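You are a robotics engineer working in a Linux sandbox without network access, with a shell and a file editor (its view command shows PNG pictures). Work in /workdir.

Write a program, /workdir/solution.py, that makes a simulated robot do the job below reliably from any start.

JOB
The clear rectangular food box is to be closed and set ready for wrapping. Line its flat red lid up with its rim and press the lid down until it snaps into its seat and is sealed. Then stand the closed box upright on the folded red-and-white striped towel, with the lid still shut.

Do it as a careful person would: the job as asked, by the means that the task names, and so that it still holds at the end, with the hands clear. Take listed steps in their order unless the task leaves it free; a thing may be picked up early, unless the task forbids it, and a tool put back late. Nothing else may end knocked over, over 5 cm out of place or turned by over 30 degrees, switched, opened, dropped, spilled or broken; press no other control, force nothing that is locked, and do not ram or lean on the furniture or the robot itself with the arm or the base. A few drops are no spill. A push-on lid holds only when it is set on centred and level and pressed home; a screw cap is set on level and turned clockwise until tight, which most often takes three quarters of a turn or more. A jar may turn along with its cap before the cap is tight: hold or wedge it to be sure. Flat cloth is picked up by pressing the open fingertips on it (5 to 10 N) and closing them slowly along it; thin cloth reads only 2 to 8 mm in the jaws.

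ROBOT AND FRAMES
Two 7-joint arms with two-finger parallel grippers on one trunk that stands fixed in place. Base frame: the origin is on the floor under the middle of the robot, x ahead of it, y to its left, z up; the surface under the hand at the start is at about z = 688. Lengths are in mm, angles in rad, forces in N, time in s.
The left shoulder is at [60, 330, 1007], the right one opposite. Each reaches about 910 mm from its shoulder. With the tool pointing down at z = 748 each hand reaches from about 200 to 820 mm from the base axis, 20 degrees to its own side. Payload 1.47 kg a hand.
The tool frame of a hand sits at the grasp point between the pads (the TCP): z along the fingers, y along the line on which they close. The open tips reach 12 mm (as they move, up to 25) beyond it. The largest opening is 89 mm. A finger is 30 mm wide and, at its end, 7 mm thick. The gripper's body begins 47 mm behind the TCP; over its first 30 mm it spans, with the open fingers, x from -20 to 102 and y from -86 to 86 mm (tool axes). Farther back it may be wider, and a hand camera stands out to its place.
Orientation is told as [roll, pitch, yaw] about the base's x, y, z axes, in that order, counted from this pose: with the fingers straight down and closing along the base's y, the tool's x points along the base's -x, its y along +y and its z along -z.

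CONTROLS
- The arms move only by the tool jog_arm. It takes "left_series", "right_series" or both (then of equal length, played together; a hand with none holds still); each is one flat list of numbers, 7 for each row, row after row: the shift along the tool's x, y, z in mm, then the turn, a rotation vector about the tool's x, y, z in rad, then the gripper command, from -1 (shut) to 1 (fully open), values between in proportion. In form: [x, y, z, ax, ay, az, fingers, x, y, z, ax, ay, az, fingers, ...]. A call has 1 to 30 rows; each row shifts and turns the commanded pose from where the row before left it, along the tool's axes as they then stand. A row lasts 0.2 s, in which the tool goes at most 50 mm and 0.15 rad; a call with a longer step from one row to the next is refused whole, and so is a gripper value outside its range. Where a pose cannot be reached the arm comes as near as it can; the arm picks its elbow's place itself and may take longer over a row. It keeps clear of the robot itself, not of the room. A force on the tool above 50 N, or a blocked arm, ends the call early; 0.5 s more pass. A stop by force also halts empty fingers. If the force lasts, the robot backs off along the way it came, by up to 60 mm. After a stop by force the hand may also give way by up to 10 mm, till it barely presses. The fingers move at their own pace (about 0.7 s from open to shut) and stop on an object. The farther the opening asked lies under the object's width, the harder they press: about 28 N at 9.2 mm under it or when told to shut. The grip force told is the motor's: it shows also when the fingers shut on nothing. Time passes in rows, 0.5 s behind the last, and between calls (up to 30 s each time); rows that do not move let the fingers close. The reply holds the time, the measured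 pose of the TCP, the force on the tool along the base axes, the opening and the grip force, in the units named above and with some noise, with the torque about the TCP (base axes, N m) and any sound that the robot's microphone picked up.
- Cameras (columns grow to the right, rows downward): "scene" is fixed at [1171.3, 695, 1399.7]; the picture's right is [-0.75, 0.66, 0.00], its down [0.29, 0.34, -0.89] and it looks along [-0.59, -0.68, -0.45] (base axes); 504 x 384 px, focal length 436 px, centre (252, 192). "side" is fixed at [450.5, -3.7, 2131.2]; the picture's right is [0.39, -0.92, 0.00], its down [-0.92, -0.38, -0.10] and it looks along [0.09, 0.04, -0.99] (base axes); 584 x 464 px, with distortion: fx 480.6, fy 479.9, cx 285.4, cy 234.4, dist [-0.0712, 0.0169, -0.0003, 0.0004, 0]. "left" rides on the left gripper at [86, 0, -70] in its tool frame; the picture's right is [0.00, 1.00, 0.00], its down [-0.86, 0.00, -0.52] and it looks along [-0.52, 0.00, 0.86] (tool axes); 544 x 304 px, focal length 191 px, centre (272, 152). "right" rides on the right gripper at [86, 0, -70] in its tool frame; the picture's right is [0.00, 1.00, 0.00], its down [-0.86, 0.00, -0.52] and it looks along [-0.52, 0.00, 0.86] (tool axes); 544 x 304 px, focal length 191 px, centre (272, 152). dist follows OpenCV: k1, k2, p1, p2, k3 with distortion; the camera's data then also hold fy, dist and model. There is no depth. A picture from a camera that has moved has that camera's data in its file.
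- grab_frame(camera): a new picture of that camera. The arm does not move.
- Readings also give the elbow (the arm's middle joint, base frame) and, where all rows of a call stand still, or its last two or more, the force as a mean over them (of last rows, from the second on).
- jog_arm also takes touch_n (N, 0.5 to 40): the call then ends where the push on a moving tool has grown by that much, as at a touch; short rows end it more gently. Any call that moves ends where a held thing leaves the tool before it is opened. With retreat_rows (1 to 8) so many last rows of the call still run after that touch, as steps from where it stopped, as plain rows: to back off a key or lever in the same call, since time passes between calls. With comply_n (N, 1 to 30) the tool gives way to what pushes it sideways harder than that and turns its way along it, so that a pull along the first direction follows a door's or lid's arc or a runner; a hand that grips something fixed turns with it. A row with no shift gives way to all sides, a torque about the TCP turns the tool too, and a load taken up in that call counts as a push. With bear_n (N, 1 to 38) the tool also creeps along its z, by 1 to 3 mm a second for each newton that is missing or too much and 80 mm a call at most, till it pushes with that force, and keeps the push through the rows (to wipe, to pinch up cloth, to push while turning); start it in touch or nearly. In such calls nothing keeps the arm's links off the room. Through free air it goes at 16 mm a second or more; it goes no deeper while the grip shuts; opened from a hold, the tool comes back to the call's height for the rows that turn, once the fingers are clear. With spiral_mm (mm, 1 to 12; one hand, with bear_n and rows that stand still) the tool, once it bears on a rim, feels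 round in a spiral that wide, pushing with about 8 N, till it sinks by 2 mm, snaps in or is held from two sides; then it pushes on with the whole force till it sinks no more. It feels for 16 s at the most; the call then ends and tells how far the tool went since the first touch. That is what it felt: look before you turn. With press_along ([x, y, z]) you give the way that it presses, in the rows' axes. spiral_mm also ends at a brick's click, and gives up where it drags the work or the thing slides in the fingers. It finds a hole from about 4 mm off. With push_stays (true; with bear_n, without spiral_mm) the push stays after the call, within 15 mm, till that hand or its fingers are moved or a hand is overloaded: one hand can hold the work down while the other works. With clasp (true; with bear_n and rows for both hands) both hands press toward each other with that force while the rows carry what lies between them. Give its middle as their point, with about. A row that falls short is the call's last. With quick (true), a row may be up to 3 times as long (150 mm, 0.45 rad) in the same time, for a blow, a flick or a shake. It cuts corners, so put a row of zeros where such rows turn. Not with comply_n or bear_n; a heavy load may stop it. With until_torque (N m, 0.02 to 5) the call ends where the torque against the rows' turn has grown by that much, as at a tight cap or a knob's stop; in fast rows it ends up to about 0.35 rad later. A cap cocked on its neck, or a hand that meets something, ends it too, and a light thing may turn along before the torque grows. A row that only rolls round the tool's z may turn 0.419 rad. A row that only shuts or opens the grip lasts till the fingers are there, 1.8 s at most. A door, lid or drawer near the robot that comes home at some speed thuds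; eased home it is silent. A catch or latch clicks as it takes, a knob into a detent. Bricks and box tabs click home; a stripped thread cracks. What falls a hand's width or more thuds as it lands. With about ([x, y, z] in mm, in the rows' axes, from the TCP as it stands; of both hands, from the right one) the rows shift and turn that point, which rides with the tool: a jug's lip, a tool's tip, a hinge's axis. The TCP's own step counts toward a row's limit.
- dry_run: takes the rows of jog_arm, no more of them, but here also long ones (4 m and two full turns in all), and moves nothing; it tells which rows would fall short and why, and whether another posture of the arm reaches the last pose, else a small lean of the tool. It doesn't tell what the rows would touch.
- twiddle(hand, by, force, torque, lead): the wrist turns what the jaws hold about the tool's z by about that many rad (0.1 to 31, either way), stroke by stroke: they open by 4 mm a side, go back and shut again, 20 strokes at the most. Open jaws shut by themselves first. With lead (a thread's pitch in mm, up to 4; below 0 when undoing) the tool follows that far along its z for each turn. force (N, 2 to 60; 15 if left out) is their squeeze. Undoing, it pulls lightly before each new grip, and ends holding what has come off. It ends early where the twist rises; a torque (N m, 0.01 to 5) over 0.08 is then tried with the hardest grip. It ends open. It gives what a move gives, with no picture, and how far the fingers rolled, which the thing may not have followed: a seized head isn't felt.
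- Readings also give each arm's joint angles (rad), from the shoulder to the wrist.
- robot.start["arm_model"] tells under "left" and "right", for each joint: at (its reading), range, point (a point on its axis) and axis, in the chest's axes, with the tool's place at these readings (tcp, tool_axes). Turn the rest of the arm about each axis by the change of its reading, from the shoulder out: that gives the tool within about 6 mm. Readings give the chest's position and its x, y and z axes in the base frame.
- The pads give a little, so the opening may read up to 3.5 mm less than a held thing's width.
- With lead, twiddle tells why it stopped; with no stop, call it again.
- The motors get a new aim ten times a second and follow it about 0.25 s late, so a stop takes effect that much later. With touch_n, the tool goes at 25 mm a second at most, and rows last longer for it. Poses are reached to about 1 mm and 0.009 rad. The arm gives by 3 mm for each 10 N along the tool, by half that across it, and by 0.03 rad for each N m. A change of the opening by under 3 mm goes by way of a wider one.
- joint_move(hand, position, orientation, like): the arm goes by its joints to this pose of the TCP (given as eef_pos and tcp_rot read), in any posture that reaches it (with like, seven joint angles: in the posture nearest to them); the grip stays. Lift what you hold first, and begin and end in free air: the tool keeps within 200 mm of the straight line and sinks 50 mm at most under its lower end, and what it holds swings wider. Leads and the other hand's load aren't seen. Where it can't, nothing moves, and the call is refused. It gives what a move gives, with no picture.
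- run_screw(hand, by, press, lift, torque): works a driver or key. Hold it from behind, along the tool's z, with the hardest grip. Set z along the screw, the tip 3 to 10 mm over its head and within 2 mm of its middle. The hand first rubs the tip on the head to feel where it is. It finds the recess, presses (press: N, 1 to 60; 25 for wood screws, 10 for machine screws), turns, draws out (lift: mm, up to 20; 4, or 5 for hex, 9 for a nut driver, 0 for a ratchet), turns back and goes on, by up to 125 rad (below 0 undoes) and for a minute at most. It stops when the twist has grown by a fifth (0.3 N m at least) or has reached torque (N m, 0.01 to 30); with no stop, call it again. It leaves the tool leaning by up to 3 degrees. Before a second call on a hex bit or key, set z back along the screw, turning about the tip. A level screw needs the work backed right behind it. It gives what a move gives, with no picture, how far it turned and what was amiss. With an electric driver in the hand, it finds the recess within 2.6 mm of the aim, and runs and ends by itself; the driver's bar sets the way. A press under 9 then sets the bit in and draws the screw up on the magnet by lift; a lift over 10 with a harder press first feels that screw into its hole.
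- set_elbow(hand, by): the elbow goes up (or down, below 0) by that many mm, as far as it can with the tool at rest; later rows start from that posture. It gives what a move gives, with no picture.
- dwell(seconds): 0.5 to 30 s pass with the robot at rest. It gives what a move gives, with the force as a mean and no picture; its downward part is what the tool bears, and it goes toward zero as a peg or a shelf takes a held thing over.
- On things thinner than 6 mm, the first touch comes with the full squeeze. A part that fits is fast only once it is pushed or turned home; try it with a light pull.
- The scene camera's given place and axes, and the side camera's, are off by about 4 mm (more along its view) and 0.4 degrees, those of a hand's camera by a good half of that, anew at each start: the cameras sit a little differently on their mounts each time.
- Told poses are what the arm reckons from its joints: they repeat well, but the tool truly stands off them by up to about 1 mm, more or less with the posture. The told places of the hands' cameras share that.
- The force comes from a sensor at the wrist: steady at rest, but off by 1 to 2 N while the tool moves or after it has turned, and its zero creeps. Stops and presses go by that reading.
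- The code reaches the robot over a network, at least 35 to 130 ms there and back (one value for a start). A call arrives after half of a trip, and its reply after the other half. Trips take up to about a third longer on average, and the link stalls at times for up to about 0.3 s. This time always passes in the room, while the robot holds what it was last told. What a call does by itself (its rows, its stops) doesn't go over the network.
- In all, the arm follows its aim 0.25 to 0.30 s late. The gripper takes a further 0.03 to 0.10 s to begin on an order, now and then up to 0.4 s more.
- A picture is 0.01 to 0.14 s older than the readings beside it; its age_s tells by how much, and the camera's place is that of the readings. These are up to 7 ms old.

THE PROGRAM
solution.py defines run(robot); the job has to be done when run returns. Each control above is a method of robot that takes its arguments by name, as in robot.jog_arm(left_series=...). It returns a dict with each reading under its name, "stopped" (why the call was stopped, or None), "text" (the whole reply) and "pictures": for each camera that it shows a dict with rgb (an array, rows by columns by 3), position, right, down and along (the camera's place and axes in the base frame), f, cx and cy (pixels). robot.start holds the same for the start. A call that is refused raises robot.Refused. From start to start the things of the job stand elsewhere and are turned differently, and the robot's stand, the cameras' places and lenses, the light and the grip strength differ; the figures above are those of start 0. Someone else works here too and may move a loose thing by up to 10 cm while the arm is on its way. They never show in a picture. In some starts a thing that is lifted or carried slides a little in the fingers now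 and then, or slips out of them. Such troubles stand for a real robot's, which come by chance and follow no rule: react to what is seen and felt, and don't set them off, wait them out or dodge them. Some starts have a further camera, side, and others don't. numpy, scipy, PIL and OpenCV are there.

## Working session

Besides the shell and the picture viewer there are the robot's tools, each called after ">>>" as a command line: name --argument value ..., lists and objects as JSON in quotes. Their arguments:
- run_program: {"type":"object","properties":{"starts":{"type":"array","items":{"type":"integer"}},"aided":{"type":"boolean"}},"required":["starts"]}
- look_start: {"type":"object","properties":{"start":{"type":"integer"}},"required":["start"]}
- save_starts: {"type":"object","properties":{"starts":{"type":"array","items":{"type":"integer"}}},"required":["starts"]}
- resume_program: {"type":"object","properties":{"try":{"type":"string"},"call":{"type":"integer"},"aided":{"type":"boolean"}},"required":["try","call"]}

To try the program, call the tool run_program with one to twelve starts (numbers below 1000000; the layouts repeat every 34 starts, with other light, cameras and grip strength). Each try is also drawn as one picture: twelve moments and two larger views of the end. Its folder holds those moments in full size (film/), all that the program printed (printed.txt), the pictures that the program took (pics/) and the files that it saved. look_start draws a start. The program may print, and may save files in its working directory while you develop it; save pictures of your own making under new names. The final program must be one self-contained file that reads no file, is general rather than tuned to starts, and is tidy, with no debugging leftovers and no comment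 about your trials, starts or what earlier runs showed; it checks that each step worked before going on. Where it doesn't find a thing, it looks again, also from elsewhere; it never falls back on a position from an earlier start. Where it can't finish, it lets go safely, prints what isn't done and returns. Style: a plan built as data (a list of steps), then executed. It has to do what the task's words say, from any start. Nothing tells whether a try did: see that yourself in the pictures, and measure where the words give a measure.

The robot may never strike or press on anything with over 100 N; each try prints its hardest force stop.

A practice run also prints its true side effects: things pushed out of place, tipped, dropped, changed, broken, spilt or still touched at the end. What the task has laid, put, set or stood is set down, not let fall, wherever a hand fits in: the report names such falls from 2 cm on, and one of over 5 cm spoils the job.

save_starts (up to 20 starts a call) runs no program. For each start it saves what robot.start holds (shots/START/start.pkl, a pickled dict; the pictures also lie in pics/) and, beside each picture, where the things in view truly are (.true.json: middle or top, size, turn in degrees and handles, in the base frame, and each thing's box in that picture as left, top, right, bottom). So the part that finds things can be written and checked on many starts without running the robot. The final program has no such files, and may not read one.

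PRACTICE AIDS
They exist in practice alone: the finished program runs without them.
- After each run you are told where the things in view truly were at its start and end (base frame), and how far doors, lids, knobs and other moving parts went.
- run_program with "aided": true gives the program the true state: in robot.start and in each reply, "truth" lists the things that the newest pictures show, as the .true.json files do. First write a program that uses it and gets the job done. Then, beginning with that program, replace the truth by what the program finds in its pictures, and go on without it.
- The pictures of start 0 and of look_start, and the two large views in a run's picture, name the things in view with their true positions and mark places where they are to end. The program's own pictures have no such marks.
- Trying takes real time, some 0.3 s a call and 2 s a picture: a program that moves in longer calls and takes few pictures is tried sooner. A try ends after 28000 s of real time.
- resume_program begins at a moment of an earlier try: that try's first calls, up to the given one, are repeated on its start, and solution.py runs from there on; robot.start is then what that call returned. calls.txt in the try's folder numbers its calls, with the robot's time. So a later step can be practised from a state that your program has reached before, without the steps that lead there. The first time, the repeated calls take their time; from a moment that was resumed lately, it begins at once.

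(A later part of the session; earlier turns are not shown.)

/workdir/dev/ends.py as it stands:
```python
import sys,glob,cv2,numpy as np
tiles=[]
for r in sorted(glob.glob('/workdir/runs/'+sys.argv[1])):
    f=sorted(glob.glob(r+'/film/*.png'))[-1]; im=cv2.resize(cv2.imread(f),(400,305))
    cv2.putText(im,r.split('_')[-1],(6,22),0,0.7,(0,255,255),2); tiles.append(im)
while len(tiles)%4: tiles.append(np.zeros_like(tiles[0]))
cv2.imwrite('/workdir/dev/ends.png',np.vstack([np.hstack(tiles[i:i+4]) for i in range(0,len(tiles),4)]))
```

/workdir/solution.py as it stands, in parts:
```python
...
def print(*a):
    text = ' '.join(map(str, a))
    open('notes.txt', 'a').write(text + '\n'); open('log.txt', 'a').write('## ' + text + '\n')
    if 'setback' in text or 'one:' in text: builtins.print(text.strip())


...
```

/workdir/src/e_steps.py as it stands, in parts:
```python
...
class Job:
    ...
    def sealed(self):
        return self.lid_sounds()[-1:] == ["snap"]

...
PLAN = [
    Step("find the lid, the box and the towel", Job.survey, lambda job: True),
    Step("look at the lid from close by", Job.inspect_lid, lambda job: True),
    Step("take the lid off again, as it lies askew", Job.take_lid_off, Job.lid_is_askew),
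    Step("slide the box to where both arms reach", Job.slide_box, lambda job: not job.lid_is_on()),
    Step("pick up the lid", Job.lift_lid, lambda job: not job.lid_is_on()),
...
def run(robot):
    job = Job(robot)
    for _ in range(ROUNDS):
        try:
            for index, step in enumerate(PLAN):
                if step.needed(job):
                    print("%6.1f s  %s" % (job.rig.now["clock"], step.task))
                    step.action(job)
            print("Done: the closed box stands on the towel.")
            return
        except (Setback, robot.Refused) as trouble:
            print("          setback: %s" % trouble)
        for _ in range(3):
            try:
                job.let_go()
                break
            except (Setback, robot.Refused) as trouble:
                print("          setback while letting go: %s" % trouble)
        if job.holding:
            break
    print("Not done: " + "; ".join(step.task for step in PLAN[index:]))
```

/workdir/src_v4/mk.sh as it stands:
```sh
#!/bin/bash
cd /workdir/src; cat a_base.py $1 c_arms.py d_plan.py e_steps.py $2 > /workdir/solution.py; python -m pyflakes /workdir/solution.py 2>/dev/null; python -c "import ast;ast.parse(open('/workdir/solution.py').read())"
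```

>>> run_program --starts '[1,2,3,6,9,14]' --aided true

```text
start 1: the program ran to its end; ended at 187 s after 132 calls; force stops 0; side effects: none; picture: runs/048_start1/film.png
truly, at the start (base frame, mm): food box middle [739.0, -186.0, 940.0], turned -30.0 degrees; folded tea towel middle [755.0, 133.0, 918.0], turned 100.0 degrees; lid middle [516.0, -21.0, 928.0], turned -135.0 degrees
truly, at the end (base frame, mm): food box middle [748.0, 135.0, 957.0], turned -75.0 degrees; folded tea towel middle [755.0, 133.0, 918.0], turned 100.0 degrees
truly, parts that move: wide unit top drawer slides from 0 (shut) to 420 (open) mm: 0 at the start, 0 to 0 on the way, 0 at the end
setback injected: box shifted 0 95
Done: the closed box stands on the towel.

start 2: the program ran to its end; ended at 201 s after 138 calls; force stops 0; side effects: none; picture: runs/048_start2/film.png
truly, at the start (base frame, mm): food box middle [726.0, -274.0, 940.0], turned 162.0 degrees; folded tea towel middle [827.0, 197.0, 918.0], turned -136.0 degrees; lid middle [516.0, -21.0, 928.0], turned -135.0 degrees
truly, at the end (base frame, mm): food box middle [828.0, 199.0, 957.0], turned 116.0 degrees; folded tea towel middle [827.0, 197.0, 918.0], turned -136.0 degrees
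truly, parts that move: wide unit top drawer slides from 0 (shut) to 420 (open) mm: 0 at the start, 0 to 0 on the way, 0 at the end; dial turns from 0 (shut) to 355 (open) degrees: 0 at the start, 0 to 0 on the way, 0 at the end
setback injected: box shifted -35 80
Done: the closed box stands on the towel.

start 3: the program ran to its end; ended at 176 s after 129 calls; force stops 0; side effects: none; picture: runs/048_start3/film.png
truly, at the start (base frame, mm): food box middle [610.0, 409.0, 940.0], turned 49.0 degrees; folded tea towel middle [384.0, 552.0, 918.0], turned 67.0 degrees; lid middle [330.0, 350.0, 928.0], turned -90.0 degrees; spray boost button middle [702.0, -396.0, 1164.0], slid to -0.0 (shut 0.0, open 2.0); spray head middle [720.0, -397.0, 1159.0], slid to -0.0 (shut 0.0, open 70.0)
truly, at the end (base frame, mm): food box middle [388.0, 545.0, 957.0], turned 106.0 degrees; folded tea towel middle [384.0, 552.0, 918.0], turned 67.0 degrees; lid middle [388.0, 545.0, 986.0], turned -74.0 degrees; spray boost button middle [702.0, -396.0, 1164.0], slid to -0.0 (shut 0.0, open 2.0); spray head middle [720.0, -397.0, 1159.0], slid to -0.0 (shut 0.0, open 70.0); tumbler middle [585.0, 565.0, 956.0], turned -90.0 degrees
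truly, parts that move: spray boost button slides from 0 (shut) to 2 (open) mm: -0 at the start, -0 to -0 on the way, -0 at the end; spray head slides from 0 (shut) to 70 (open) mm: -0 at the start, -0 to -0 on the way, -0 at the end; wide unit top drawer slides from 0 (shut) to 420 (open) mm: 0 at the start, 0 to 0 on the way, 0 at the end
setback injected: box shifted 60 95
Done: the closed box stands on the towel.

start 6: the program ran to its end; ended at 297 s after 202 calls; force stops 0; side effects: none; picture: runs/048_start6/film.png
truly, at the start (base frame, mm): food box middle [812.0, -278.0, 940.0], turned 50.0 degrees; folded tea towel middle [763.0, 180.0, 918.0], turned -58.0 degrees; lid middle [516.0, -21.0, 928.0], turned -135.0 degrees
truly, at the end (base frame, mm): food box middle [765.0, 173.0, 957.0], turned 122.0 degrees; folded tea towel middle [763.0, 180.0, 918.0], turned -58.0 degrees
truly, parts that move: wide unit top drawer slides from 0 (shut) to 420 (open) mm: 0 at the start, 0 to 0 on the way, 0 at the end
setback injected: box shifted -55 90
setback: the lid has tipped between the hands
Done: the closed box stands on the towel.

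start 9: the program ran to its end; ended at 206 s after 149 calls; force stops 0; side effects: none; picture: runs/048_start9/film.png
truly, at the start (base frame, mm): food box middle [718.0, -268.0, 940.0], turned 21.0 degrees; folded tea towel middle [725.0, 91.0, 918.0], turned -69.0 degrees; spray head middle [264.0, -825.0, 1159.0], slid to -0.0 (shut 0.0, open 70.0); tap spout middle [357.0, -920.0, 1256.0], turned to -0.0 degrees (shut 0.0, open 75.0); lid middle [516.0, -21.0, 928.0], turned -135.0 degrees; steel pot middle [278.0, -659.0, 764.0], turned -135.0 degrees; mug middle [410.0, -645.0, 772.0], turned -94.0 degrees; tap lever middle [361.0, -1034.0, 1049.0], turned to 0.0 degrees (shut 0.0, open 32.0); soap pump middle [693.0, -762.0, 1092.0], slid to -0.0 (shut 0.0, open 13.0); tap temperature knob middle [366.0, -1029.0, 991.0], turned to -0.0 degrees (shut -45.0, open 45.0); mug middle [492.0, -700.0, 772.0], turned -37.0 degrees; wooden cup middle [355.0, -553.0, 751.0], turned -115.0 degrees; mug middle [425.0, -497.0, 772.0], turned -16.0 degrees; tall cut glass middle [531.0, -616.0, 785.0], turned -123.0 degrees
truly, at the end (base frame, mm): food box middle [725.0, 96.0, 957.0], turned 118.0 degrees; folded tea towel middle [725.0, 91.0, 918.0], turned -69.0 degrees
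truly, parts that move: spray head slides from 0 (shut) to 70 (open) mm: -0 at the start, -0 to -0 on the way, -0 at the end; tap spout turns from 0 (shut) to 75 (open) degrees: -0 at the start, -0 to -0 on the way, -0 at the end; tap lever turns from 0 (shut) to 32 (open) degrees: 0 at the start, 0 to 0 on the way, 0 at the end; soap pump slides from 0 (shut) to 13 (open) mm: -0 at the start, -0 to -0 on the way, -0 at the end; tap temperature knob turns from -45 (shut) to 45 (open) degrees: -0 at the start, -0 to -0 on the way, -0 at the end; wide unit top drawer slides from 0 (shut) to 420 (open) mm: 0 at the start, 0 to 0 on the way, 0 at the end
setback: the box is 75 mm from where it was
setback injected: box shifted 0 55
Done: the closed box stands on the towel.

start 14: the program ran to its end; ended at 188 s after 132 calls; force stops 0; side effects: none; picture: runs/048_start14/film.png
truly, at the start (base frame, mm): food box middle [768.0, -191.0, 940.0], turned -69.0 degrees; folded tea towel middle [810.0, 212.0, 918.0], turned -13.0 degrees; spray head middle [264.0, -825.0, 1159.0], slid to -0.0 (shut 0.0, open 70.0); tap spout middle [357.0, -920.0, 1256.0], turned to -0.0 degrees (shut 0.0, open 75.0); lid middle [516.0, -21.0, 928.0], turned -135.0 degrees; soap pump middle [693.0, -762.0, 1092.0], slid to -0.0 (shut 0.0, open 13.0); mug middle [410.0, -645.0, 772.0], turned -94.0 degrees; steel pot middle [278.0, -659.0, 764.0], turned -135.0 degrees; tall cut glass middle [531.0, -616.0, 785.0], turned -123.0 degrees; hand soap bottle middle [696.0, -762.0, 992.0], turned -123.0 degrees; mug middle [425.0, -497.0, 772.0], turned -16.0 degrees; mug middle [492.0, -700.0, 772.0], turned -37.0 degrees
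truly, at the end (base frame, mm): food box middle [804.0, 208.0, 957.0], turned -58.0 degrees; folded tea towel middle [810.0, 212.0, 918.0], turned -13.0 degrees
truly, parts that move: spray head slides from 0 (shut) to 70 (open) mm: -0 at the start, -0 to -0 on the way, -0 at the end; tap spout turns from 0 (shut) to 75 (open) degrees: -0 at the start, -0 to -0 on the way, -0 at the end; soap pump slides from 0 (shut) to 13 (open) mm: -0 at the start, -0 to -0 on the way, -0 at the end; wide unit top drawer slides from 0 (shut) to 420 (open) mm: 0 at the start, 0 to 0 on the way, 0 at the end; dial turns from 0 (shut) to 355 (open) degrees: 0 at the start, 0 to 0 on the way, 0 at the end
setback injected: box shifted 35 80
Done: the closed box stands on the towel.
```

```bash
cd /workdir/runs && for s in 1 2 3 6 9 14; do echo "=== $s"; awk '/injected/{f=1} /press the lid/{if(f) exit} f' 048_start$s/notes.txt | grep -v look | cut -c1-135 | head -12; done; echo; awk '/injected/{f=1} f' 048_start6/log.txt | head -48 | cut -c1-170
```

```text
=== 1
setback injected: box shifted 0 95
            box   at [534.1 -22.2 909.9] yaw -179.3 tilt 0.0 q 0.3  ERR [-34.9  35.8   0.4] yaw -89.3 (tilt 0.0)
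            box   at [569.6 -58.  909.8] yaw 89.5 tilt 0.0 q 1.02  ERR [ 0.6 -0.   0.3] yaw -0.5 (tilt 0.0)
            box   at [568.7 -57.4 909.8] yaw 90.3 tilt 0.0 q 1.06  ERR [-0.3  0.6  0.3] yaw 0.3 (tilt 0.0)
            lid   at [529.3 -62.2 984.1] yaw 90.3 tilt 1.3 q []  ERR [-0.7  0.3 -0.4] yaw 0.3 (tilt 1.0)
            lid   at [552.4 -51.  952. ] yaw 90.3 tilt 0.3 q []  ERR [-0.6  0.  -0.5] yaw 0.3 (tilt 0.0)
=== 2
setback injected: box shifted -35 80
            box   at [611.6 -64.1 908.7] yaw 100.2 tilt 0.0 q 0.82  ERR [-1.4 -1.1 -0.8] yaw -0.8 (tilt 0.0)
            box   at [611.3 -63.8 908.7] yaw 100.3 tilt 0.0 q 1.14  ERR [-1.7 -0.8 -0.8] yaw -0.7 (tilt 0.0)
            box   at [612.  -63.8 908.8] yaw 100.8 tilt 0.0 q 1.0  ERR [-1.  -0.8 -0.7] yaw -0.2 (tilt 0.0)
            lid   at [568.8 -75.6 983. ] yaw 100.9 tilt 5.0 q []  ERR [-0.7 -1.  -0.5] yaw -0.1 (tilt 5.0)
            lid   at [595.6 -59.2 951.8] yaw 102.0 tilt 0.2 q []  ERR [-0.5 -0.1 -0.7] yaw -0.0 (tilt 0.0)
=== 3
setback injected: box shifted 60 95
            box   at [447.7 323.3 910. ] yaw 80.6 tilt 0.0 q 0.06  ERR [62.7 71.3  0.5] yaw -11.4 (tilt 0.0)
            box   at [383.9 253.8 909.9] yaw 91.7 tilt 0.0 q 1.32  ERR [-1.1  1.8  0.4] yaw -0.3 (tilt 0.0)
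            box   at [384.  251.9 909.9] yaw 92.0 tilt 0.0 q 0.84  ERR [-1.  -0.1  0.4] yaw -0.0 (tilt 0.0)
            lid   at [336.9 250.8 984.1] yaw 93.1 tilt 1.3 q []  ERR [-1.1 -0.6 -0.4] yaw 0.1 (tilt 1.0)
            lid   at [368.  257.9 952.8] yaw 90.9 tilt 0.7 q []  ERR [-0.8  0.   0.3] yaw -0.1 (tilt 0.0)
=== 6
setback injected: box shifted -55 90
            box   at [623.7 -65.5 908.2] yaw 100.3 tilt 0.0 q 0.76  ERR [-1.3 -0.5 -1.3] yaw 0.3 (tilt 0.0)
            box   at [623.8 -64.8 908.3] yaw 100.2 tilt 0.0 q 1.45  ERR [-1.2  0.2 -1.2] yaw 0.2 (tilt 0.0)
            box   at [623.8 -64.6 908.2] yaw 100.3 tilt 0.0 q 1.04  ERR [-1.2  0.4 -1.3] yaw 0.3 (tilt 0.0)
            lid   at [581.  -75.3 981.8] yaw 100.1 tilt 7.6 q []  ERR [-1.6  0.2 -1.8] yaw 0.1 (tilt 8.0)
          setback: the lid has tipped between the hands
 144.3 s  find the lid, the box and the towel
            lid   at [518.2 -20.7 908.3] yaw 46.9 tilt 0.5 q []  ERR [ 0.1  1.1 -1.2] yaw -0.1 (tilt 0.0)
            box   at [630.1 -70.  908.5] yaw 98.0 tilt 0.0 q 1.59  ERR [ 0.1  1.  -1. ] yaw 1.0 (tilt 0.0)
            towel at [764.  176.  908.5] yaw 32.7 tilt 0.0 q []  ERR [ 1. -4. -1.] yaw 0.7 (tilt 0.0)
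            lid   at [517.9 -21.7 910. ] yaw 47.2 tilt 0.0 q []  ERR [-0.1  0.3  0.5] yaw 0.2 (tilt 0.0)
 151.6 s  slide the box to where both arms reach
=== 9
setback injected: box shifted 0 55
            box   at [ 583.  -102.6  910.1] yaw 101.0 tilt 0.0 q 0.88  ERR [-0.  -0.6  0.6] yaw 0.0 (tilt 0.0)
            box   at [ 582.9 -101.8  910. ] yaw 101.0 tilt 0.0 q 1.3  ERR [-0.1  0.2  0.5] yaw -0.0 (tilt 0.0)
            box   at [ 582.2 -101.1  910. ] yaw 101.2 tilt 0.0 q 1.02  ERR [-0.8  0.9  0.5] yaw 0.2 (tilt 0.0)
            lid   at [ 539.5 -113.1  984.4] yaw 101.0 tilt 1.6 q []  ERR [-0.2  0.2 -0.1] yaw 0.0 (tilt 1.0)
            lid   at [564.7 -96.4 952.6] yaw 102.5 tilt 0.3 q []  ERR [-0.3 -0.5  0.1] yaw -0.5 (tilt 0.0)
=== 14
setback injected: box shifted 35 80
            box   at [ 641.8 -110.3  909.5] yaw 91.3 tilt 0.0 q 0.18  ERR [72.8 -1.3  0. ] yaw 0.3 (tilt 0.0)
            box   at [ 570.4 -108.9  909.5] yaw 90.9 tilt 0.0 q 1.26  ERR [1.4 0.1 0. ] yaw -0.1 (tilt 0.0)
            box   at [ 569.  -109.   909.6] yaw 90.8 tilt 0.0 q 1.13  ERR [0.  0.  0.1] yaw -0.2 (tilt 0.0)
            lid   at [ 526.3 -111.3  984.2] yaw 91.0 tilt 0.4 q []  ERR [-0.6  0.8 -0.3] yaw -0.0 (tilt 0.0)
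            lid   at [ 553.3 -103.1  951.7] yaw 91.2 tilt 0.4 q []  ERR [-0.7  0.8 -0.8] yaw -0.8 (tilt 0.0)

## setback injected: box shifted -55 90
59 t=102.4 jog_arm ferry_lid>carry_lid>hold_lid>clasp {'left_series': 11, 'right_series': 11, 'clasp': True, 'bear_n': 15}
      left  p [560.3, -9.6, 1013.3] r [12.0, -0.2, -169.7] F [-2.8, 14.3, -0.1] T [0.19, 0.04, -0.03] w 0.0 g 19 q [0.35, 0.34, 0.23, 1.52, 0.09, 1.15, 0.71]
      right p [599.4, -208.4, 1012.5] r [-12.1, -0.1, -170.2] F [2.8, -14.4, 0.2] T [-0.17, -0.04, 0.04] w 0.0 g 22 q [-0.05, 0.27, 0.22, 1.59, 0.16, 1.3, -0.06]
      truth [('food b', [625.0, -65.0, 940.0], 100.0, 0), ('lid', [582.0, -108.0, 1001.0], -79.0, 5)]
60 t=105.3 jog_arm ferry_lid>carry_lid>hold_lid>clasp {'left_series': 11, 'right_series': 11, 'clasp': True, 'bear_n': 15}
      left  p [516.4, -52.6, 1014.3] r [12.1, 0.0, -169.2] F [-2.6, 14.1, 0.0] T [0.19, 0.06, -0.03] w 0.0 g 19 q [0.43, 0.29, 0.26, 1.6, 0.07, 1.1, 0.83]
      right p [554.2, -252.0, 1012.9] r [-12.2, -0.1, -170.4] F [2.6, -14.2, 0.2] T [-0.19, -0.05, 0.04] w 0.0 g 22 q [-0.11, 0.09, 0.18, 1.81, 0.2, 1.27, -0.16]
      truth [('food b', [625.0, -65.0, 940.0], 100.0, 0), ('lid', [537.0, -152.0, 1002.0], -79.0, 5)]
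61 grab left
62 grab right
##           look 14 ('left', 'right') t 105.3 [0.0, 0.0] 
##             box   at [623.7 -65.5 908.2] yaw 100.3 tilt 0.0 q 0.76  ERR [-1.3 -0.5 -1.3] yaw 0.3 (tilt 0.0)
63 t=108.8 jog_arm ferry_lid>carry_lid>hold_lid>clasp {'left_series': 12, 'right_series': 12, 'clasp': True, 'bear_n': 15}
      left  p [551.3, 15.1, 1015.8] r [12.1, 0.4, 163.2] F [4.2, 13.5, 0.3] T [0.18, -0.03, -0.02] w 0.0 g 20 q [0.26, 0.33, 0.28, 1.51, 0.12, 1.25, 0.2]
      right p [493.0, -178.5, 1011.6] r [-12.2, -0.8, 162.3] F [-3.8, -13.5, -0.4] T [-0.19, 0.08, 0.05] w 0.0 g 23 q [-0.04, -0.15, 0.27, 2.1, 0.26, 1.1, 0.44]
      truth [('food b', [625.0, -65.0, 940.0], 100.0, 0), ('lid', [524.0, -82.0, 1002.0], -107.0, 6)]
64 t=111.8 jog_arm ferry_lid>carry_lid>hold_lid>clasp {'left_series': 12, 'right_series': 12, 'clasp': True, 'bear_n': 15}
      left  p [582.8, 60.4, 1013.9] r [11.9, 0.0, 135.6] F [9.6, 10.2, 0.0] T [0.14, -0.14, -0.02] w 0.0 g 20 q [0.18, 0.48, 0.31, 1.28, 0.06, 1.46, -0.32]
      right p [443.6, -86.0, 1011.6] r [-11.6, -0.4, 135.1] F [-9.7, -10.1, -0.3] T [-0.17, 0.13, 0.05] w 0.0 g 22 q [0.01, -0.25, 0.49, 2.2, 0.22, 0.98, 1.18]
      truth [('food b', [625.0, -65.0, 940.0], 100.0, 0), ('lid', [514.0, -14.0, 1001.0], -133.0, 6)]
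65 grab left
66 grab right
67 grab scene
68 grab side
##           look 15 ('left', 'right', 'scene', 'side') t 111.8 [0.0, 0.0] 
##             box   at [623.8 -64.8 908.3] yaw 100.2 tilt 0.0 q 1.45  ERR [-1.2  0.2 -1.2] yaw 0.2 (tilt 0.0)
69 t=115.5 jog_arm ferry_lid>carry_lid>hold_lid>clasp {'left_series': 11, 'right_series': 11, 'clasp': True, 'bear_n': 15}
      left  p [581.8, 49.2, 1012.7] r [12.2, -0.4, 163.2] F [4.3, 14.5, -0.2] T [0.21, -0.09, -0.03] w 0.0 g 19 q [0.22, 0.39, 0.25, 1.42, 0.12, 1.31, 0.13]
      right p [523.1, -144.4, 1014.7] r [-12.2, 0.5, 161.6] F [-4.5, -14.6, 0.2] T [-0.19, 0.07, 0.04] w 0.0 g 22 q [-0.04, -0.03, 0.34, 1.98, 0.2, 1.07, 0.54]
      truth [('food b', [625.0, -65.0, 940.0], 100.0, 0), ('lid', [554.0, -48.0, 1002.0], -107.0, 7)]
70 t=118.3 jog_arm ferry_lid>carry_lid>hold_lid>clasp {'left_series': 11, 'right_series': 11, 'clasp': True, 'bear_n': 15}
      left  p [565.1, 24.2, 1013.4] r [11.7, -0.7, -169.5] F [-2.6, 14.2, -0.2] T [0.24, 0.06, -0.04] w 0.0 g 19 q [0.31, 0.3, 0.2, 1.57, 0.12, 1.16, 0.65]
      right p [600.0, -174.9, 1014.6] r [-11.7, 0.0, -170.9] F [2.6, -14.3, 0.3] T [-0.24, -0.05, -0.01] w 0.0 g 22 q [-0.07, 0.29, 0.32, 1.57, 0.12, 1.28, 0.04]
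      truth [('food b', [625.0, -65.0, 940.0], 100.0, 0), ('lid', [584.0, -75.0, 1002.0], -80.0, 8)]
71 grab left
72 grab right
##           look 16 ('left', 'right') t 118.3 [0.0, 0.0] 
##             box   at [623.8 -64.6 908.2] yaw 100.3 tilt 0.0 q 1.04  ERR [-1.2  0.4 -1.3] yaw 0.3 (tilt 0.0)
##             lid   at [581.  -75.3 981.8] yaw 100.1 tilt 7.6 q []  ERR [-1.6  0.2 -1.8] yaw 0.1 (tilt 8.0)
##           setback: the lid has tipped between the hands
73 t=120.0 jog_arm put_lid_back>carry_lid>hold_lid>clasp {'left_series': 3, 'right_series': 3, 'clasp': True, 'bear_n': 15}
      left  p [564.4, 24.2, 1015.5] r [12.2, -0.2, -169.5] F [-2.8, 14.8, -0.1] T [0.21, 0.07, -0.04] w 0.0 g 18 q [0.31, 0.29, 0.2, 1.59, 0.12, 1.14, 0.64]
      right p [601.6, -174.8, 1014.2] r [-12.0, 0.1, -170.4] F [2.7, -14.7, 0.1] T [-0.23, -0.07, 0.02] w 0.0 g 23 q [-0.07, 0.3, 0.32, 1.56, 0.12, 1.28, 0.03]
      truth [('food b', [625.0, -65.0, 940.0], 100.0, 0), ('lid', [585.0, -75.0, 1003.0], -79.0, 7)]
74 t=122.9 jog_arm ferry_lid>carry_lid>hold_lid>clasp {'left_series': 11, 'right_series': 11, 'clasp': True, 'bear_n': 15}
      left  p [573.3, 54.4, 1016.6] r [11.9, 0.6, 163.0] F [4.1, 14.6, 0.3] T [0.22, -0.07, -0.01] w 0.0 g 18 q [0.22, 0.34, 0.24, 1.49, 0.13, 1.28, 0.11]
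      right p [517.2, -140.1, 1012.9] r [-12.3, -0.9, 162.8] F [-4.4, -14.8, 0.0] T [-0.22, 0.02, 0.05] w 0.0 g 23 q [-0.02, -0.03, 0.34, 1.98, 0.22, 1.09, 0.52]
```

```bash
cd /workdir && python - <<'E'
p='src/e_steps.py'; s=open(p).read()
s=s.replace("for index, step in enumerate(PLAN):","for step in PLAN:")
old=s[s.index('    print("Not done: " +'):]
new='''    if not job.sealed():
        print("Not done: the lid is not sealed.")
    print("Not done: the closed box is not seen to stand on the towel. The step that failed: %s." % step.task)
'''
s=s.replace(old,new); open(p,'w').write(s)
E
src/mk.sh b_eyes.py && awk 'length>120' solution.py; grep -n -E "truth|open\(|pickle|injected" solution.py; tail -28 solution.py; cp solution.py dev/final_e.py; md5sum solution.py
```

```text
    Step("clear the hands and check the result", Job.finish, lambda job: True),
]
ROUNDS = 10


def run(robot):
    job = Job(robot)
    for _ in range(ROUNDS):
        try:
            for step in PLAN:
                if step.needed(job):
                    print("%6.1f s  %s" % (job.rig.now["clock"], step.task))
                    step.action(job)
            print("Done: the closed box stands on the towel.")
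            return
        except (Setback, robot.Refused) as trouble:
            print("          setback: %s" % trouble)
        for _ in range(3):
            try:
                job.let_go()
                break
            except (Setback, robot.Refused) as trouble:
                print("          setback while letting go: %s" % trouble)
        if job.holding:
            break
    if not job.sealed():
        print("Not done: the lid is not sealed.")
    print("Not done: the closed box is not seen to stand on the towel. The step that failed: %s." % step.task)
786c81ffa70bd7f72098dee1c7b0a21b  solution.py
```

>>> run_program --starts '[379295,774972,390467,662548,553723,646414,888162,508579,76944,936179,104612,301071]'

```text
start 379295: the program ran to its end; ended at 155 s after 116 calls; force stops 0; side effects: none; picture: runs/049_start379295/film.png
truly, at the start (base frame, mm): food box middle [824.0, -242.0, 940.0], turned -176.0 degrees; folded tea towel middle [773.0, 139.0, 918.0], turned -81.0 degrees; spray head middle [299.0, -860.0, 1159.0], slid to -0.0 (shut 0.0, open 70.0); tap spout middle [392.0, -955.0, 1256.0], turned to -0.0 degrees (shut 0.0, open 75.0); lid middle [552.0, -56.0, 928.0], turned -135.0 degrees; steel pot middle [313.0, -695.0, 764.0], turned -135.0 degrees; mug middle [445.0, -681.0, 772.0], turned -94.0 degrees
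truly, at the end (base frame, mm): food box middle [772.0, 134.0, 957.0], turned 117.0 degrees; folded tea towel middle [773.0, 139.0, 918.0], turned -81.0 degrees
truly, parts that move: spray head slides from 0 (shut) to 70 (open) mm: -0 at the start, -0 to -0 on the way, -0 at the end; tap spout turns from 0 (shut) to 75 (open) degrees: -0 at the start, -0 to -0 on the way, -0 at the end; wide unit top drawer slides from 0 (shut) to 420 (open) mm: 0 at the start, 0 to 0 on the way, 0 at the end
   0.0 s  find the lid, the box and the towel
   5.4 s  look at the lid from close by
  13.6 s  slide the box to where both arms reach
  37.0 s  pick up the lid
  54.1 s  line the lid up with the rim
  84.2 s  press the lid home
  99.5 s  pick up the closed box
 121.2 s  stand the box on the towel
 137.2 s  clear the hands and check the result
Done: the closed box stands on the towel.

start 774972: the program ran to its end; ended at 150 s after 114 calls; force stops 0; side effects: none; picture: runs/049_start774972/film.png
truly, at the start (base frame, mm): food box middle [709.0, -256.0, 940.0], turned -17.0 degrees; folded tea towel middle [777.0, 213.0, 918.0], turned -47.0 degrees; lid middle [481.0, -56.0, 928.0], turned -135.0 degrees
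truly, at the end (base frame, mm): food box middle [772.0, 217.0, 957.0], turned -63.0 degrees; folded tea towel middle [777.0, 213.0, 918.0], turned -47.0 degrees
truly, parts that move: wide unit top drawer slides from 0 (shut) to 420 (open) mm: 0 at the start, 0 to 0 on the way, 0 at the end
   0.0 s  find the lid, the box and the towel
   5.4 s  look at the lid from close by
  12.3 s  slide the box to where both arms reach
  37.4 s  pick up the lid
  54.8 s  line the lid up with the rim
  84.7 s  press the lid home
  99.1 s  pick up the closed box
 119.1 s  stand the box on the towel
 135.3 s  clear the hands and check the result
Done: the closed box stands on the towel.

start 390467: the program ran to its end; ended at 145 s after 112 calls; force stops 0; side effects: none; picture: runs/049_start390467/film.png
truly, at the start (base frame, mm): food box middle [607.0, 325.0, 940.0], turned 145.0 degrees; folded tea towel middle [378.0, 633.0, 918.0], turned 109.0 degrees; spray head middle [720.0, -447.0, 1159.0], slid to -0.0 (shut 0.0, open 70.0); steel pot middle [612.0, -320.0, 764.0], turned -90.0 degrees; lid middle [330.0, 300.0, 928.0], turned -90.0 degrees; tap spout middle [852.0, -448.0, 1256.0], turned to -0.0 degrees (shut 0.0, open 75.0); mug middle [696.0, -217.0, 772.0], turned -49.0 degrees; tumbler middle [585.0, 515.0, 956.0], turned -90.0 degrees; wooden cup middle [592.0, -190.0, 751.0], turned -70.0 degrees; mug middle [601.0, -101.0, 772.0], turned 29.0 degrees; mug middle [588.0, 625.0, 965.0], turned -150.0 degrees; mug middle [793.0, -197.0, 772.0], turned 8.0 degrees; short glass middle [677.0, -108.0, 754.0], turned -60.0 degrees; sink grid middle [681.0, -450.0, 703.0], turned -90.0 degrees; tall cut glass middle [761.0, -111.0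, 785.0], turned -78.0 degrees; tap lever middle [936.0, -526.0, 1049.0], turned to 0.0 degrees (shut 0.0, open 32.0)
truly, at the end (base frame, mm): food box middle [380.0, 626.0, 957.0], turned 93.0 degrees; folded tea towel middle [378.0, 633.0, 918.0], turned 110.0 degrees; spray boost button middle [702.0, -446.0, 1164.0], slid to -0.0 (shut 0.0, open 2.0); spray head middle [720.0, -447.0, 1159.0], slid to -0.0 (shut 0.0, open 70.0); lid middle [380.0, 626.0, 986.0], turned -87.0 degrees; tumbler middle [585.0, 515.0, 956.0], turned -90.0 degrees
truly, parts that move: spray head slides from 0 (shut) to 70 (open) mm: -0 at the start, -0 to -0 on the way, -0 at the end; tap spout turns from 0 (shut) to 75 (open) degrees: -0 at the start, -0 to -0 on the way, -0 at the end; tap lever turns from 0 (shut) to 32 (open) degrees: 0 at the start, 0 to 0 on the way, 0 at the end; wide unit top drawer slides from 0 (shut) to 420 (open) mm: 0 at the start, 0 to 0 on the way, 0 at the end; spray boost button slides from 0 (shut) to 2 (open) mm: -0 at the start, -0 to -0 on the way, -0 at the end
   0.0 s  find the lid, the box and the towel
   5.4 s  look at the lid from close by
  11.7 s  slide the box to where both arms reach
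  34.5 s  pick up the lid
  50.0 s  line the lid up with the rim
  76.5 s  press the lid home
  91.9 s  pick up the closed box
 112.2 s  stand the box on the towel
 129.6 s  clear the hands and check the result
Done: the closed box stands on the towel.

start 662548: the program ran to its end; ended at 230 s after 170 calls; force stops 0; side effects: none; picture: runs/049_start662548/film.png
truly, at the start (base frame, mm): food box middle [609.0, -206.0, 940.0], turned 130.0 degrees; folded tea towel middle [771.0, 216.0, 918.0], turned -32.0 degrees; lid middle [481.0, -56.0, 928.0], turned -135.0 degrees
truly, at the end (base frame, mm): food box middle [774.0, 211.0, 957.0], turned 116.0 degrees; folded tea towel middle [771.0, 216.0, 918.0], turned -32.0 degrees
truly, parts that move: wide unit top drawer slides from 0 (shut) to 420 (open) mm: 0 at the start, 0 to 0 on the way, 0 at the end
   0.0 s  find the lid, the box and the towel
   5.4 s  look at the lid from close by
  13.5 s  slide the box to where both arms reach
  36.5 s  pick up the lid
  52.6 s  line the lid up with the rim
          setback: the box is no longer where it was put
  86.5 s  find the lid, the box and the towel
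  88.4 s  look at the lid from close by
  93.0 s  slide the box to where both arms reach
 114.9 s  pick up the lid
 131.0 s  line the lid up with the rim
 161.4 s  press the lid home
 176.2 s  pick up the closed box
 196.0 s  stand the box on the towel
 217.3 s  clear the hands and check the result
Done: the closed box stands on the towel.

start 553723: the program ran to its end; ended at 146 s after 113 calls; force stops 0; side effects: none; picture: runs/049_start553723/film.png
truly, at the start (base frame, mm): food box middle [626.0, -281.0, 940.0], turned -115.0 degrees; folded tea towel middle [832.0, 244.0, 918.0], turned -82.0 degrees; spray head middle [229.0, -861.0, 1159.0], slid to -0.0 (shut 0.0, open 70.0); tap spout middle [321.0, -955.0, 1256.0], turned to -0.0 degrees (shut 0.0, open 75.0); lid middle [481.0, -56.0, 928.0], turned -135.0 degrees; soap pump middle [657.0, -798.0, 1092.0], slid to -0.0 (shut 0.0, open 13.0); mug middle [375.0, -681.0, 772.0], turned -94.0 degrees; steel pot middle [242.0, -695.0, 764.0], turned -135.0 degrees; tall cut glass middle [495.0, -652.0, 785.0], turned -123.0 degrees; hand soap bottle middle [661.0, -797.0, 992.0], turned -123.0 degrees; mug middle [389.0, -532.0, 772.0], turned -16.0 degrees; mug middle [457.0, -735.0, 772.0], turned -37.0 degrees
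truly, at the end (base frame, mm): food box middle [828.0, 248.0, 957.0], turned -59.0 degrees; folded tea towel middle [832.0, 244.0, 918.0], turned -82.0 degrees
truly, parts that move: spray head slides from 0 (shut) to 70 (open) mm: -0 at the start, -0 to -0 on the way, -0 at the end; tap spout turns from 0 (shut) to 75 (open) degrees: -0 at the start, -0 to -0 on the way, -0 at the end; soap pump slides from 0 (shut) to 13 (open) mm: -0 at the start, -0 to -0 on the way, -0 at the end; wide unit top drawer slides from 0 (shut) to 420 (open) mm: 0 at the start, 0 to 0 on the way, 0 at the end; dial turns from 0 (shut) to 355 (open) degrees: 0 at the start, 0 to 0 on the way, 0 at the end
   0.0 s  find the lid, the box and the towel
   5.4 s  look at the lid from close by
  13.1 s  slide the box to where both arms reach
  36.0 s  pick up the lid
  53.0 s  line the lid up with the rim
  81.8 s  press the lid home
  96.2 s  pick up the closed box
 116.0 s  stand the box on the towel
 132.1 s  clear the hands and check the result
Done: the closed box stands on the towel.

start 646414: the program ran to its end; ended at 180 s after 130 calls; force stops 0; side effects: none; picture: runs/049_start646414/film.png
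truly, at the start (base frame, mm): food box middle [812.0, -278.0, 940.0], turned 50.0 degrees; folded tea towel middle [763.0, 180.0, 918.0], turned -58.0 degrees; lid middle [516.0, -21.0, 928.0], turned -135.0 degrees
truly, at the end (base frame, mm): food box middle [756.0, 184.0, 957.0], turned 116.0 degrees; folded tea towel middle [763.0, 180.0, 918.0], turned -58.0 degrees
truly, parts that move: wide unit top drawer slides from 0 (shut) to 420 (open) mm: 0 at the start, 0 to 0 on the way, 0 at the end
   0.0 s  find the lid, the box and the towel
   5.4 s  look at the lid from close by
  12.7 s  slide the box to where both arms reach
          setback: the box is 61 mm from where it was
  27.8 s  find the lid, the box and the towel
  29.6 s  look at the lid from close by
  36.5 s  slide the box to where both arms reach
  62.6 s  pick up the lid
  78.8 s  line the lid up with the rim
 107.3 s  press the lid home
 122.9 s  pick up the closed box
 144.2 s  stand the box on the towel
 160.6 s  clear the hands and check the result
Done: the closed box stands on the towel.

start 888162: the program ran to its end; ended at 161 s after 123 calls; force stops 0; side effects: none; picture: runs/049_start888162/film.png
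truly, at the start (base frame, mm): food box middle [768.0, -191.0, 940.0], turned -69.0 degrees; folded tea towel middle [810.0, 212.0, 918.0], turned -13.0 degrees; lid middle [516.0, -21.0, 928.0], turned -135.0 degrees
truly, at the end (base frame, mm): food box middle [813.0, 204.0, 957.0], turned -61.0 degrees; folded tea towel middle [810.0, 212.0, 918.0], turned -13.0 degrees
truly, parts that move: wide unit top drawer slides from 0 (shut) to 420 (open) mm: 0 at the start, 0 to 0 on the way, 0 at the end; dial turns from 0 (shut) to 355 (open) degrees: 0 at the start, 0 to 0 on the way, 0 at the end
   0.0 s  find the lid, the box and the towel
   5.4 s  look at the lid from close by
  13.3 s  slide the box to where both arms reach
  38.2 s  pick up the lid
  53.6 s  line the lid up with the rim
  81.2 s  press the lid home
  95.4 s  pick up the closed box
 115.2 s  stand the box on the towel
          setback: the box has slipped too far in the jaws
 138.3 s  find the lid, the box and the towel
 140.0 s  look at the lid from close by
 146.1 s  clear the hands and check the result
Done: the closed box stands on the towel.

start 508579: the program ran to its end; ended at 152 s after 116 calls; force stops 0; side effects: none; picture: runs/049_start508579/film.png
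truly, at the start (base frame, mm): food box middle [767.0, -276.0, 940.0], turned -55.0 degrees; folded tea towel middle [794.0, 168.0, 918.0], turned -19.0 degrees; spray boost button middle [252.0, -812.0, 1164.0], slid to -0.0 (shut 0.0, open 2.0); spray head middle [264.0, -825.0, 1159.0], slid to -0.0 (shut 0.0, open 70.0); tap spout middle [357.0, -920.0, 1256.0], turned to -0.0 degrees (shut 0.0, open 75.0); lid middle [516.0, -21.0, 928.0], turned -135.0 degrees; soap pump middle [693.0, -762.0, 1092.0], slid to -0.0 (shut 0.0, open 13.0); tap lever middle [361.0, -1034.0, 1049.0], turned to 0.0 degrees (shut 0.0, open 32.0); steel pot middle [278.0, -659.0, 764.0], turned -135.0 degrees; mug middle [410.0, -645.0, 772.0], turned -94.0 degrees; tap temperature knob middle [366.0, -1029.0, 991.0], turned to -0.0 degrees (shut -45.0, open 45.0)
truly, at the end (base frame, mm): food box middle [789.0, 166.0, 957.0], turned -64.0 degrees; folded tea towel middle [794.0, 168.0, 918.0], turned -19.0 degrees
truly, parts that move: spray boost button slides from 0 (shut) to 2 (open) mm: -0 at the start, -0 to -0 on the way, -0 at the end; spray head slides from 0 (shut) to 70 (open) mm: -0 at the start, -0 to -0 on the way, -0 at the end; tap spout turns from 0 (shut) to 75 (open) degrees: -0 at the start, -0 to -0 on the way, -0 at the end; soap pump slides from 0 (shut) to 13 (open) mm: -0 at the start, -0 to -0 on the way, -0 at the end; tap lever turns from 0 (shut) to 32 (open) degrees: 0 at the start, 0 to 0 on the way, 0 at the end; tap temperature knob turns from -45 (shut) to 45 (open) degrees: -0 at the start, -0 to -0 on the way, -0 at the end; wide unit top drawer slides from 0 (shut) to 420 (open) mm: 0 at the start, 0 to 0 on the way, 0 at the end; dial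 turns from 0 (shut) to 355 (open) degrees: 0 at the start, 0 to 0 on the way, 0 at the end
   0.0 s  find the lid, the box and the towel
   5.4 s  look at the lid from close by
  13.6 s  slide the box to where both arms reach
  38.4 s  pick up the lid
  56.4 s  line the lid up with the rim
  85.8 s  press the lid home
 101.2 s  pick up the closed box
 121.4 s  stand the box on the towel
 138.1 s  clear the hands and check the result
Done: the closed box stands on the towel.

start 76944: the program ran to its end; ended at 232 s after 172 calls; force stops 0; side effects: none; picture: runs/049_start76944/film.png
truly, at the start (base frame, mm): food box middle [726.0, -274.0, 940.0], turned 162.0 degrees; folded tea towel middle [827.0, 197.0, 918.0], turned -136.0 degrees; spray head middle [264.0, -825.0, 1159.0], slid to -0.0 (shut 0.0, open 70.0); tap spout middle [357.0, -920.0, 1256.0], turned to -0.0 degrees (shut 0.0, open 75.0); lid middle [516.0, -21.0, 928.0], turned -135.0 degrees; soap pump middle [693.0, -762.0, 1092.0], slid to -0.0 (shut 0.0, open 13.0); steel pot middle [278.0, -659.0, 764.0], turned -135.0 degrees; mug middle [410.0, -645.0, 772.0], turned -94.0 degrees; tap lever middle [361.0, -1034.0, 1049.0], turned to 0.0 degrees (shut 0.0, open 32.0); tap temperature knob middle [366.0, -1029.0, 991.0], turned to -0.0 degrees (shut -45.0, open 45.0); tall cut glass middle [531.0, -616.0, 785.0], turned -123.0 degrees; mug middle [492.0, -700.0, 772.0], turned -37.0 degrees; mug middle [425.0, -497.0, 772.0], turned -16.0 degrees; wooden cup middle [355.0, -553.0, 751.0], turned -115.0 degrees
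truly, at the end (base frame, mm): food box middle [827.0, 200.0, 957.0], turned 117.0 degrees; folded tea towel middle [827.0, 197.0, 918.0], turned -136.0 degrees
truly, parts that move: spray head slides from 0 (shut) to 70 (open) mm: -0 at the start, -0 to -0 on the way, -0 at the end; tap spout turns from 0 (shut) to 75 (open) degrees: -0 at the start, -0 to -0 on the way, -0 at the end; soap pump slides from 0 (shut) to 13 (open) mm: -0 at the start, -0 to -0 on the way, -0 at the end; tap lever turns from 0 (shut) to 32 (open) degrees: 0 at the start, 0 to 0 on the way, 0 at the end; tap temperature knob turns from -45 (shut) to 45 (open) degrees: -0 at the start, -0 to -0 on the way, -0 at the end; wide unit top drawer slides from 0 (shut) to 420 (open) mm: 0 at the start, 0 to 0 on the way, 0 at the end; dial turns from 0 (shut) to 355 (open) degrees: 0 at the start, 0 to 0 on the way, 0 at the end
   0.0 s  find the lid, the box and the towel
   5.4 s  look at the lid from close by
  13.4 s  slide the box to where both arms reach
  39.9 s  pick up the lid
  55.8 s  line the lid up with the rim
          setback: the box is no longer where it was put
  89.2 s  find the lid, the box and the towel
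  91.0 s  look at the lid from close by
  95.6 s  slide the box to where both arms reach
 116.6 s  pick up the lid
 134.6 s  line the lid up with the rim
 164.4 s  press the lid home
 179.9 s  pick up the closed box
 200.4 s  stand the box on the towel
 217.4 s  clear the hands and check the result
Done: the closed box stands on the towel.

start 936179: the program ran to its end; ended at 189 s after 133 calls; force stops 0; side effects: none; picture: runs/049_start936179/film.png
truly, at the start (base frame, mm): food box middle [710.0, -325.0, 940.0], turned -17.0 degrees; folded tea towel middle [781.0, 159.0, 918.0], turned 109.0 degrees; spray head middle [229.0, -861.0, 1159.0], slid to -0.0 (shut 0.0, open 70.0); lid middle [481.0, -56.0, 928.0], turned -135.0 degrees; tap spout middle [321.0, -955.0, 1256.0], turned to -0.0 degrees (shut 0.0, open 75.0); soap pump middle [657.0, -798.0, 1092.0], slid to -0.0 (shut 0.0, open 13.0); steel pot middle [242.0, -695.0, 764.0], turned -135.0 degrees; mug middle [375.0, -681.0, 772.0], turned -94.0 degrees; tap lever middle [325.0, -1069.0, 1049.0], turned to 0.0 degrees (shut 0.0, open 32.0)
truly, at the end (base frame, mm): food box middle [780.0, 150.0, 957.0], turned -64.0 degrees; folded tea towel middle [781.0, 159.0, 918.0], turned 109.0 degrees
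truly, parts that move: spray head slides from 0 (shut) to 70 (open) mm: -0 at the start, -0 to -0 on the way, -0 at the end; tap spout turns from 0 (shut) to 75 (open) degrees: -0 at the start, -0 to -0 on the way, -0 at the end; soap pump slides from 0 (shut) to 13 (open) mm: -0 at the start, -0 to -0 on the way, -0 at the end; tap lever turns from 0 (shut) to 32 (open) degrees: 0 at the start, 0 to 0 on the way, 0 at the end; wide unit top drawer slides from 0 (shut) to 420 (open) mm: 0 at the start, 0 to 0 on the way, 0 at the end; dial turns from 0 (shut) to 355 (open) degrees: 0 at the start, 0 to 0 on the way, 0 at the end
   0.0 s  find the lid, the box and the towel
   5.5 s  look at the lid from close by
  13.6 s  slide the box to where both arms reach
          setback: the box is not to be seen
  33.2 s  find the lid, the box and the towel
  35.1 s  look at the lid from close by
  43.6 s  slide the box to where both arms reach
  69.4 s  pick up the lid
  88.4 s  line the lid up with the rim
 119.7 s  press the lid home
 135.0 s  pick up the closed box
 155.7 s  stand the box on the towel
 173.5 s  clear the hands and check the result
Done: the closed box stands on the towel.

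start 104612: the program ran to its end; ended at 158 s after 117 calls; force stops 0; side effects: none; picture: runs/049_start104612/film.png
truly, at the start (base frame, mm): food box middle [828.0, -288.0, 940.0], turned 67.0 degrees; folded tea towel middle [774.0, 121.0, 918.0], turned -8.0 degrees; lid middle [587.0, -21.0, 928.0], turned -135.0 degrees
truly, at the end (base frame, mm): food box middle [779.0, 119.0, 957.0], turned 112.0 degrees; folded tea towel middle [774.0, 121.0, 918.0], turned -8.0 degrees
truly, parts that move: wide unit top drawer slides from 0 (shut) to 420 (open) mm: 0 at the start, 0 to 0 on the way, 0 at the end
   0.0 s  find the lid, the box and the towel
   5.5 s  look at the lid from close by
  15.1 s  slide the box to where both arms reach
  44.2 s  pick up the lid
  60.2 s  line the lid up with the rim
  91.1 s  press the lid home
 107.2 s  pick up the closed box
 127.0 s  stand the box on the towel
 143.0 s  clear the hands and check the result
Done: the closed box stands on the towel.

start 301071: the program ran to its end; ended at 157 s after 116 calls; force stops 0; side effects: none; picture: runs/049_start301071/film.png
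truly, at the start (base frame, mm): food box middle [739.0, -186.0, 940.0], turned -30.0 degrees; folded tea towel middle [755.0, 133.0, 918.0], turned 100.0 degrees; lid middle [516.0, -21.0, 928.0], turned -135.0 degrees
truly, at the end (base frame, mm): food box middle [756.0, 128.0, 957.0], turned -64.0 degrees; folded tea towel middle [755.0, 133.0, 918.0], turned 100.0 degrees
truly, parts that move: wide unit top drawer slides from 0 (shut) to 420 (open) mm: 0 at the start, 0 to 0 on the way, 0 at the end
   0.0 s  find the lid, the box and the towel
   5.4 s  look at the lid from close by
  13.4 s  slide the box to where both arms reach
  39.7 s  pick up the lid
  57.2 s  line the lid up with the rim
  87.3 s  press the lid home
 102.2 s  pick up the closed box
 122.8 s  stand the box on the towel
 139.4 s  clear the hands and check the result
Done: the closed box stands on the towel.
```

```bash
cd /workdir && python dev/ends.py '049_*'
```

```text
(no output)
```

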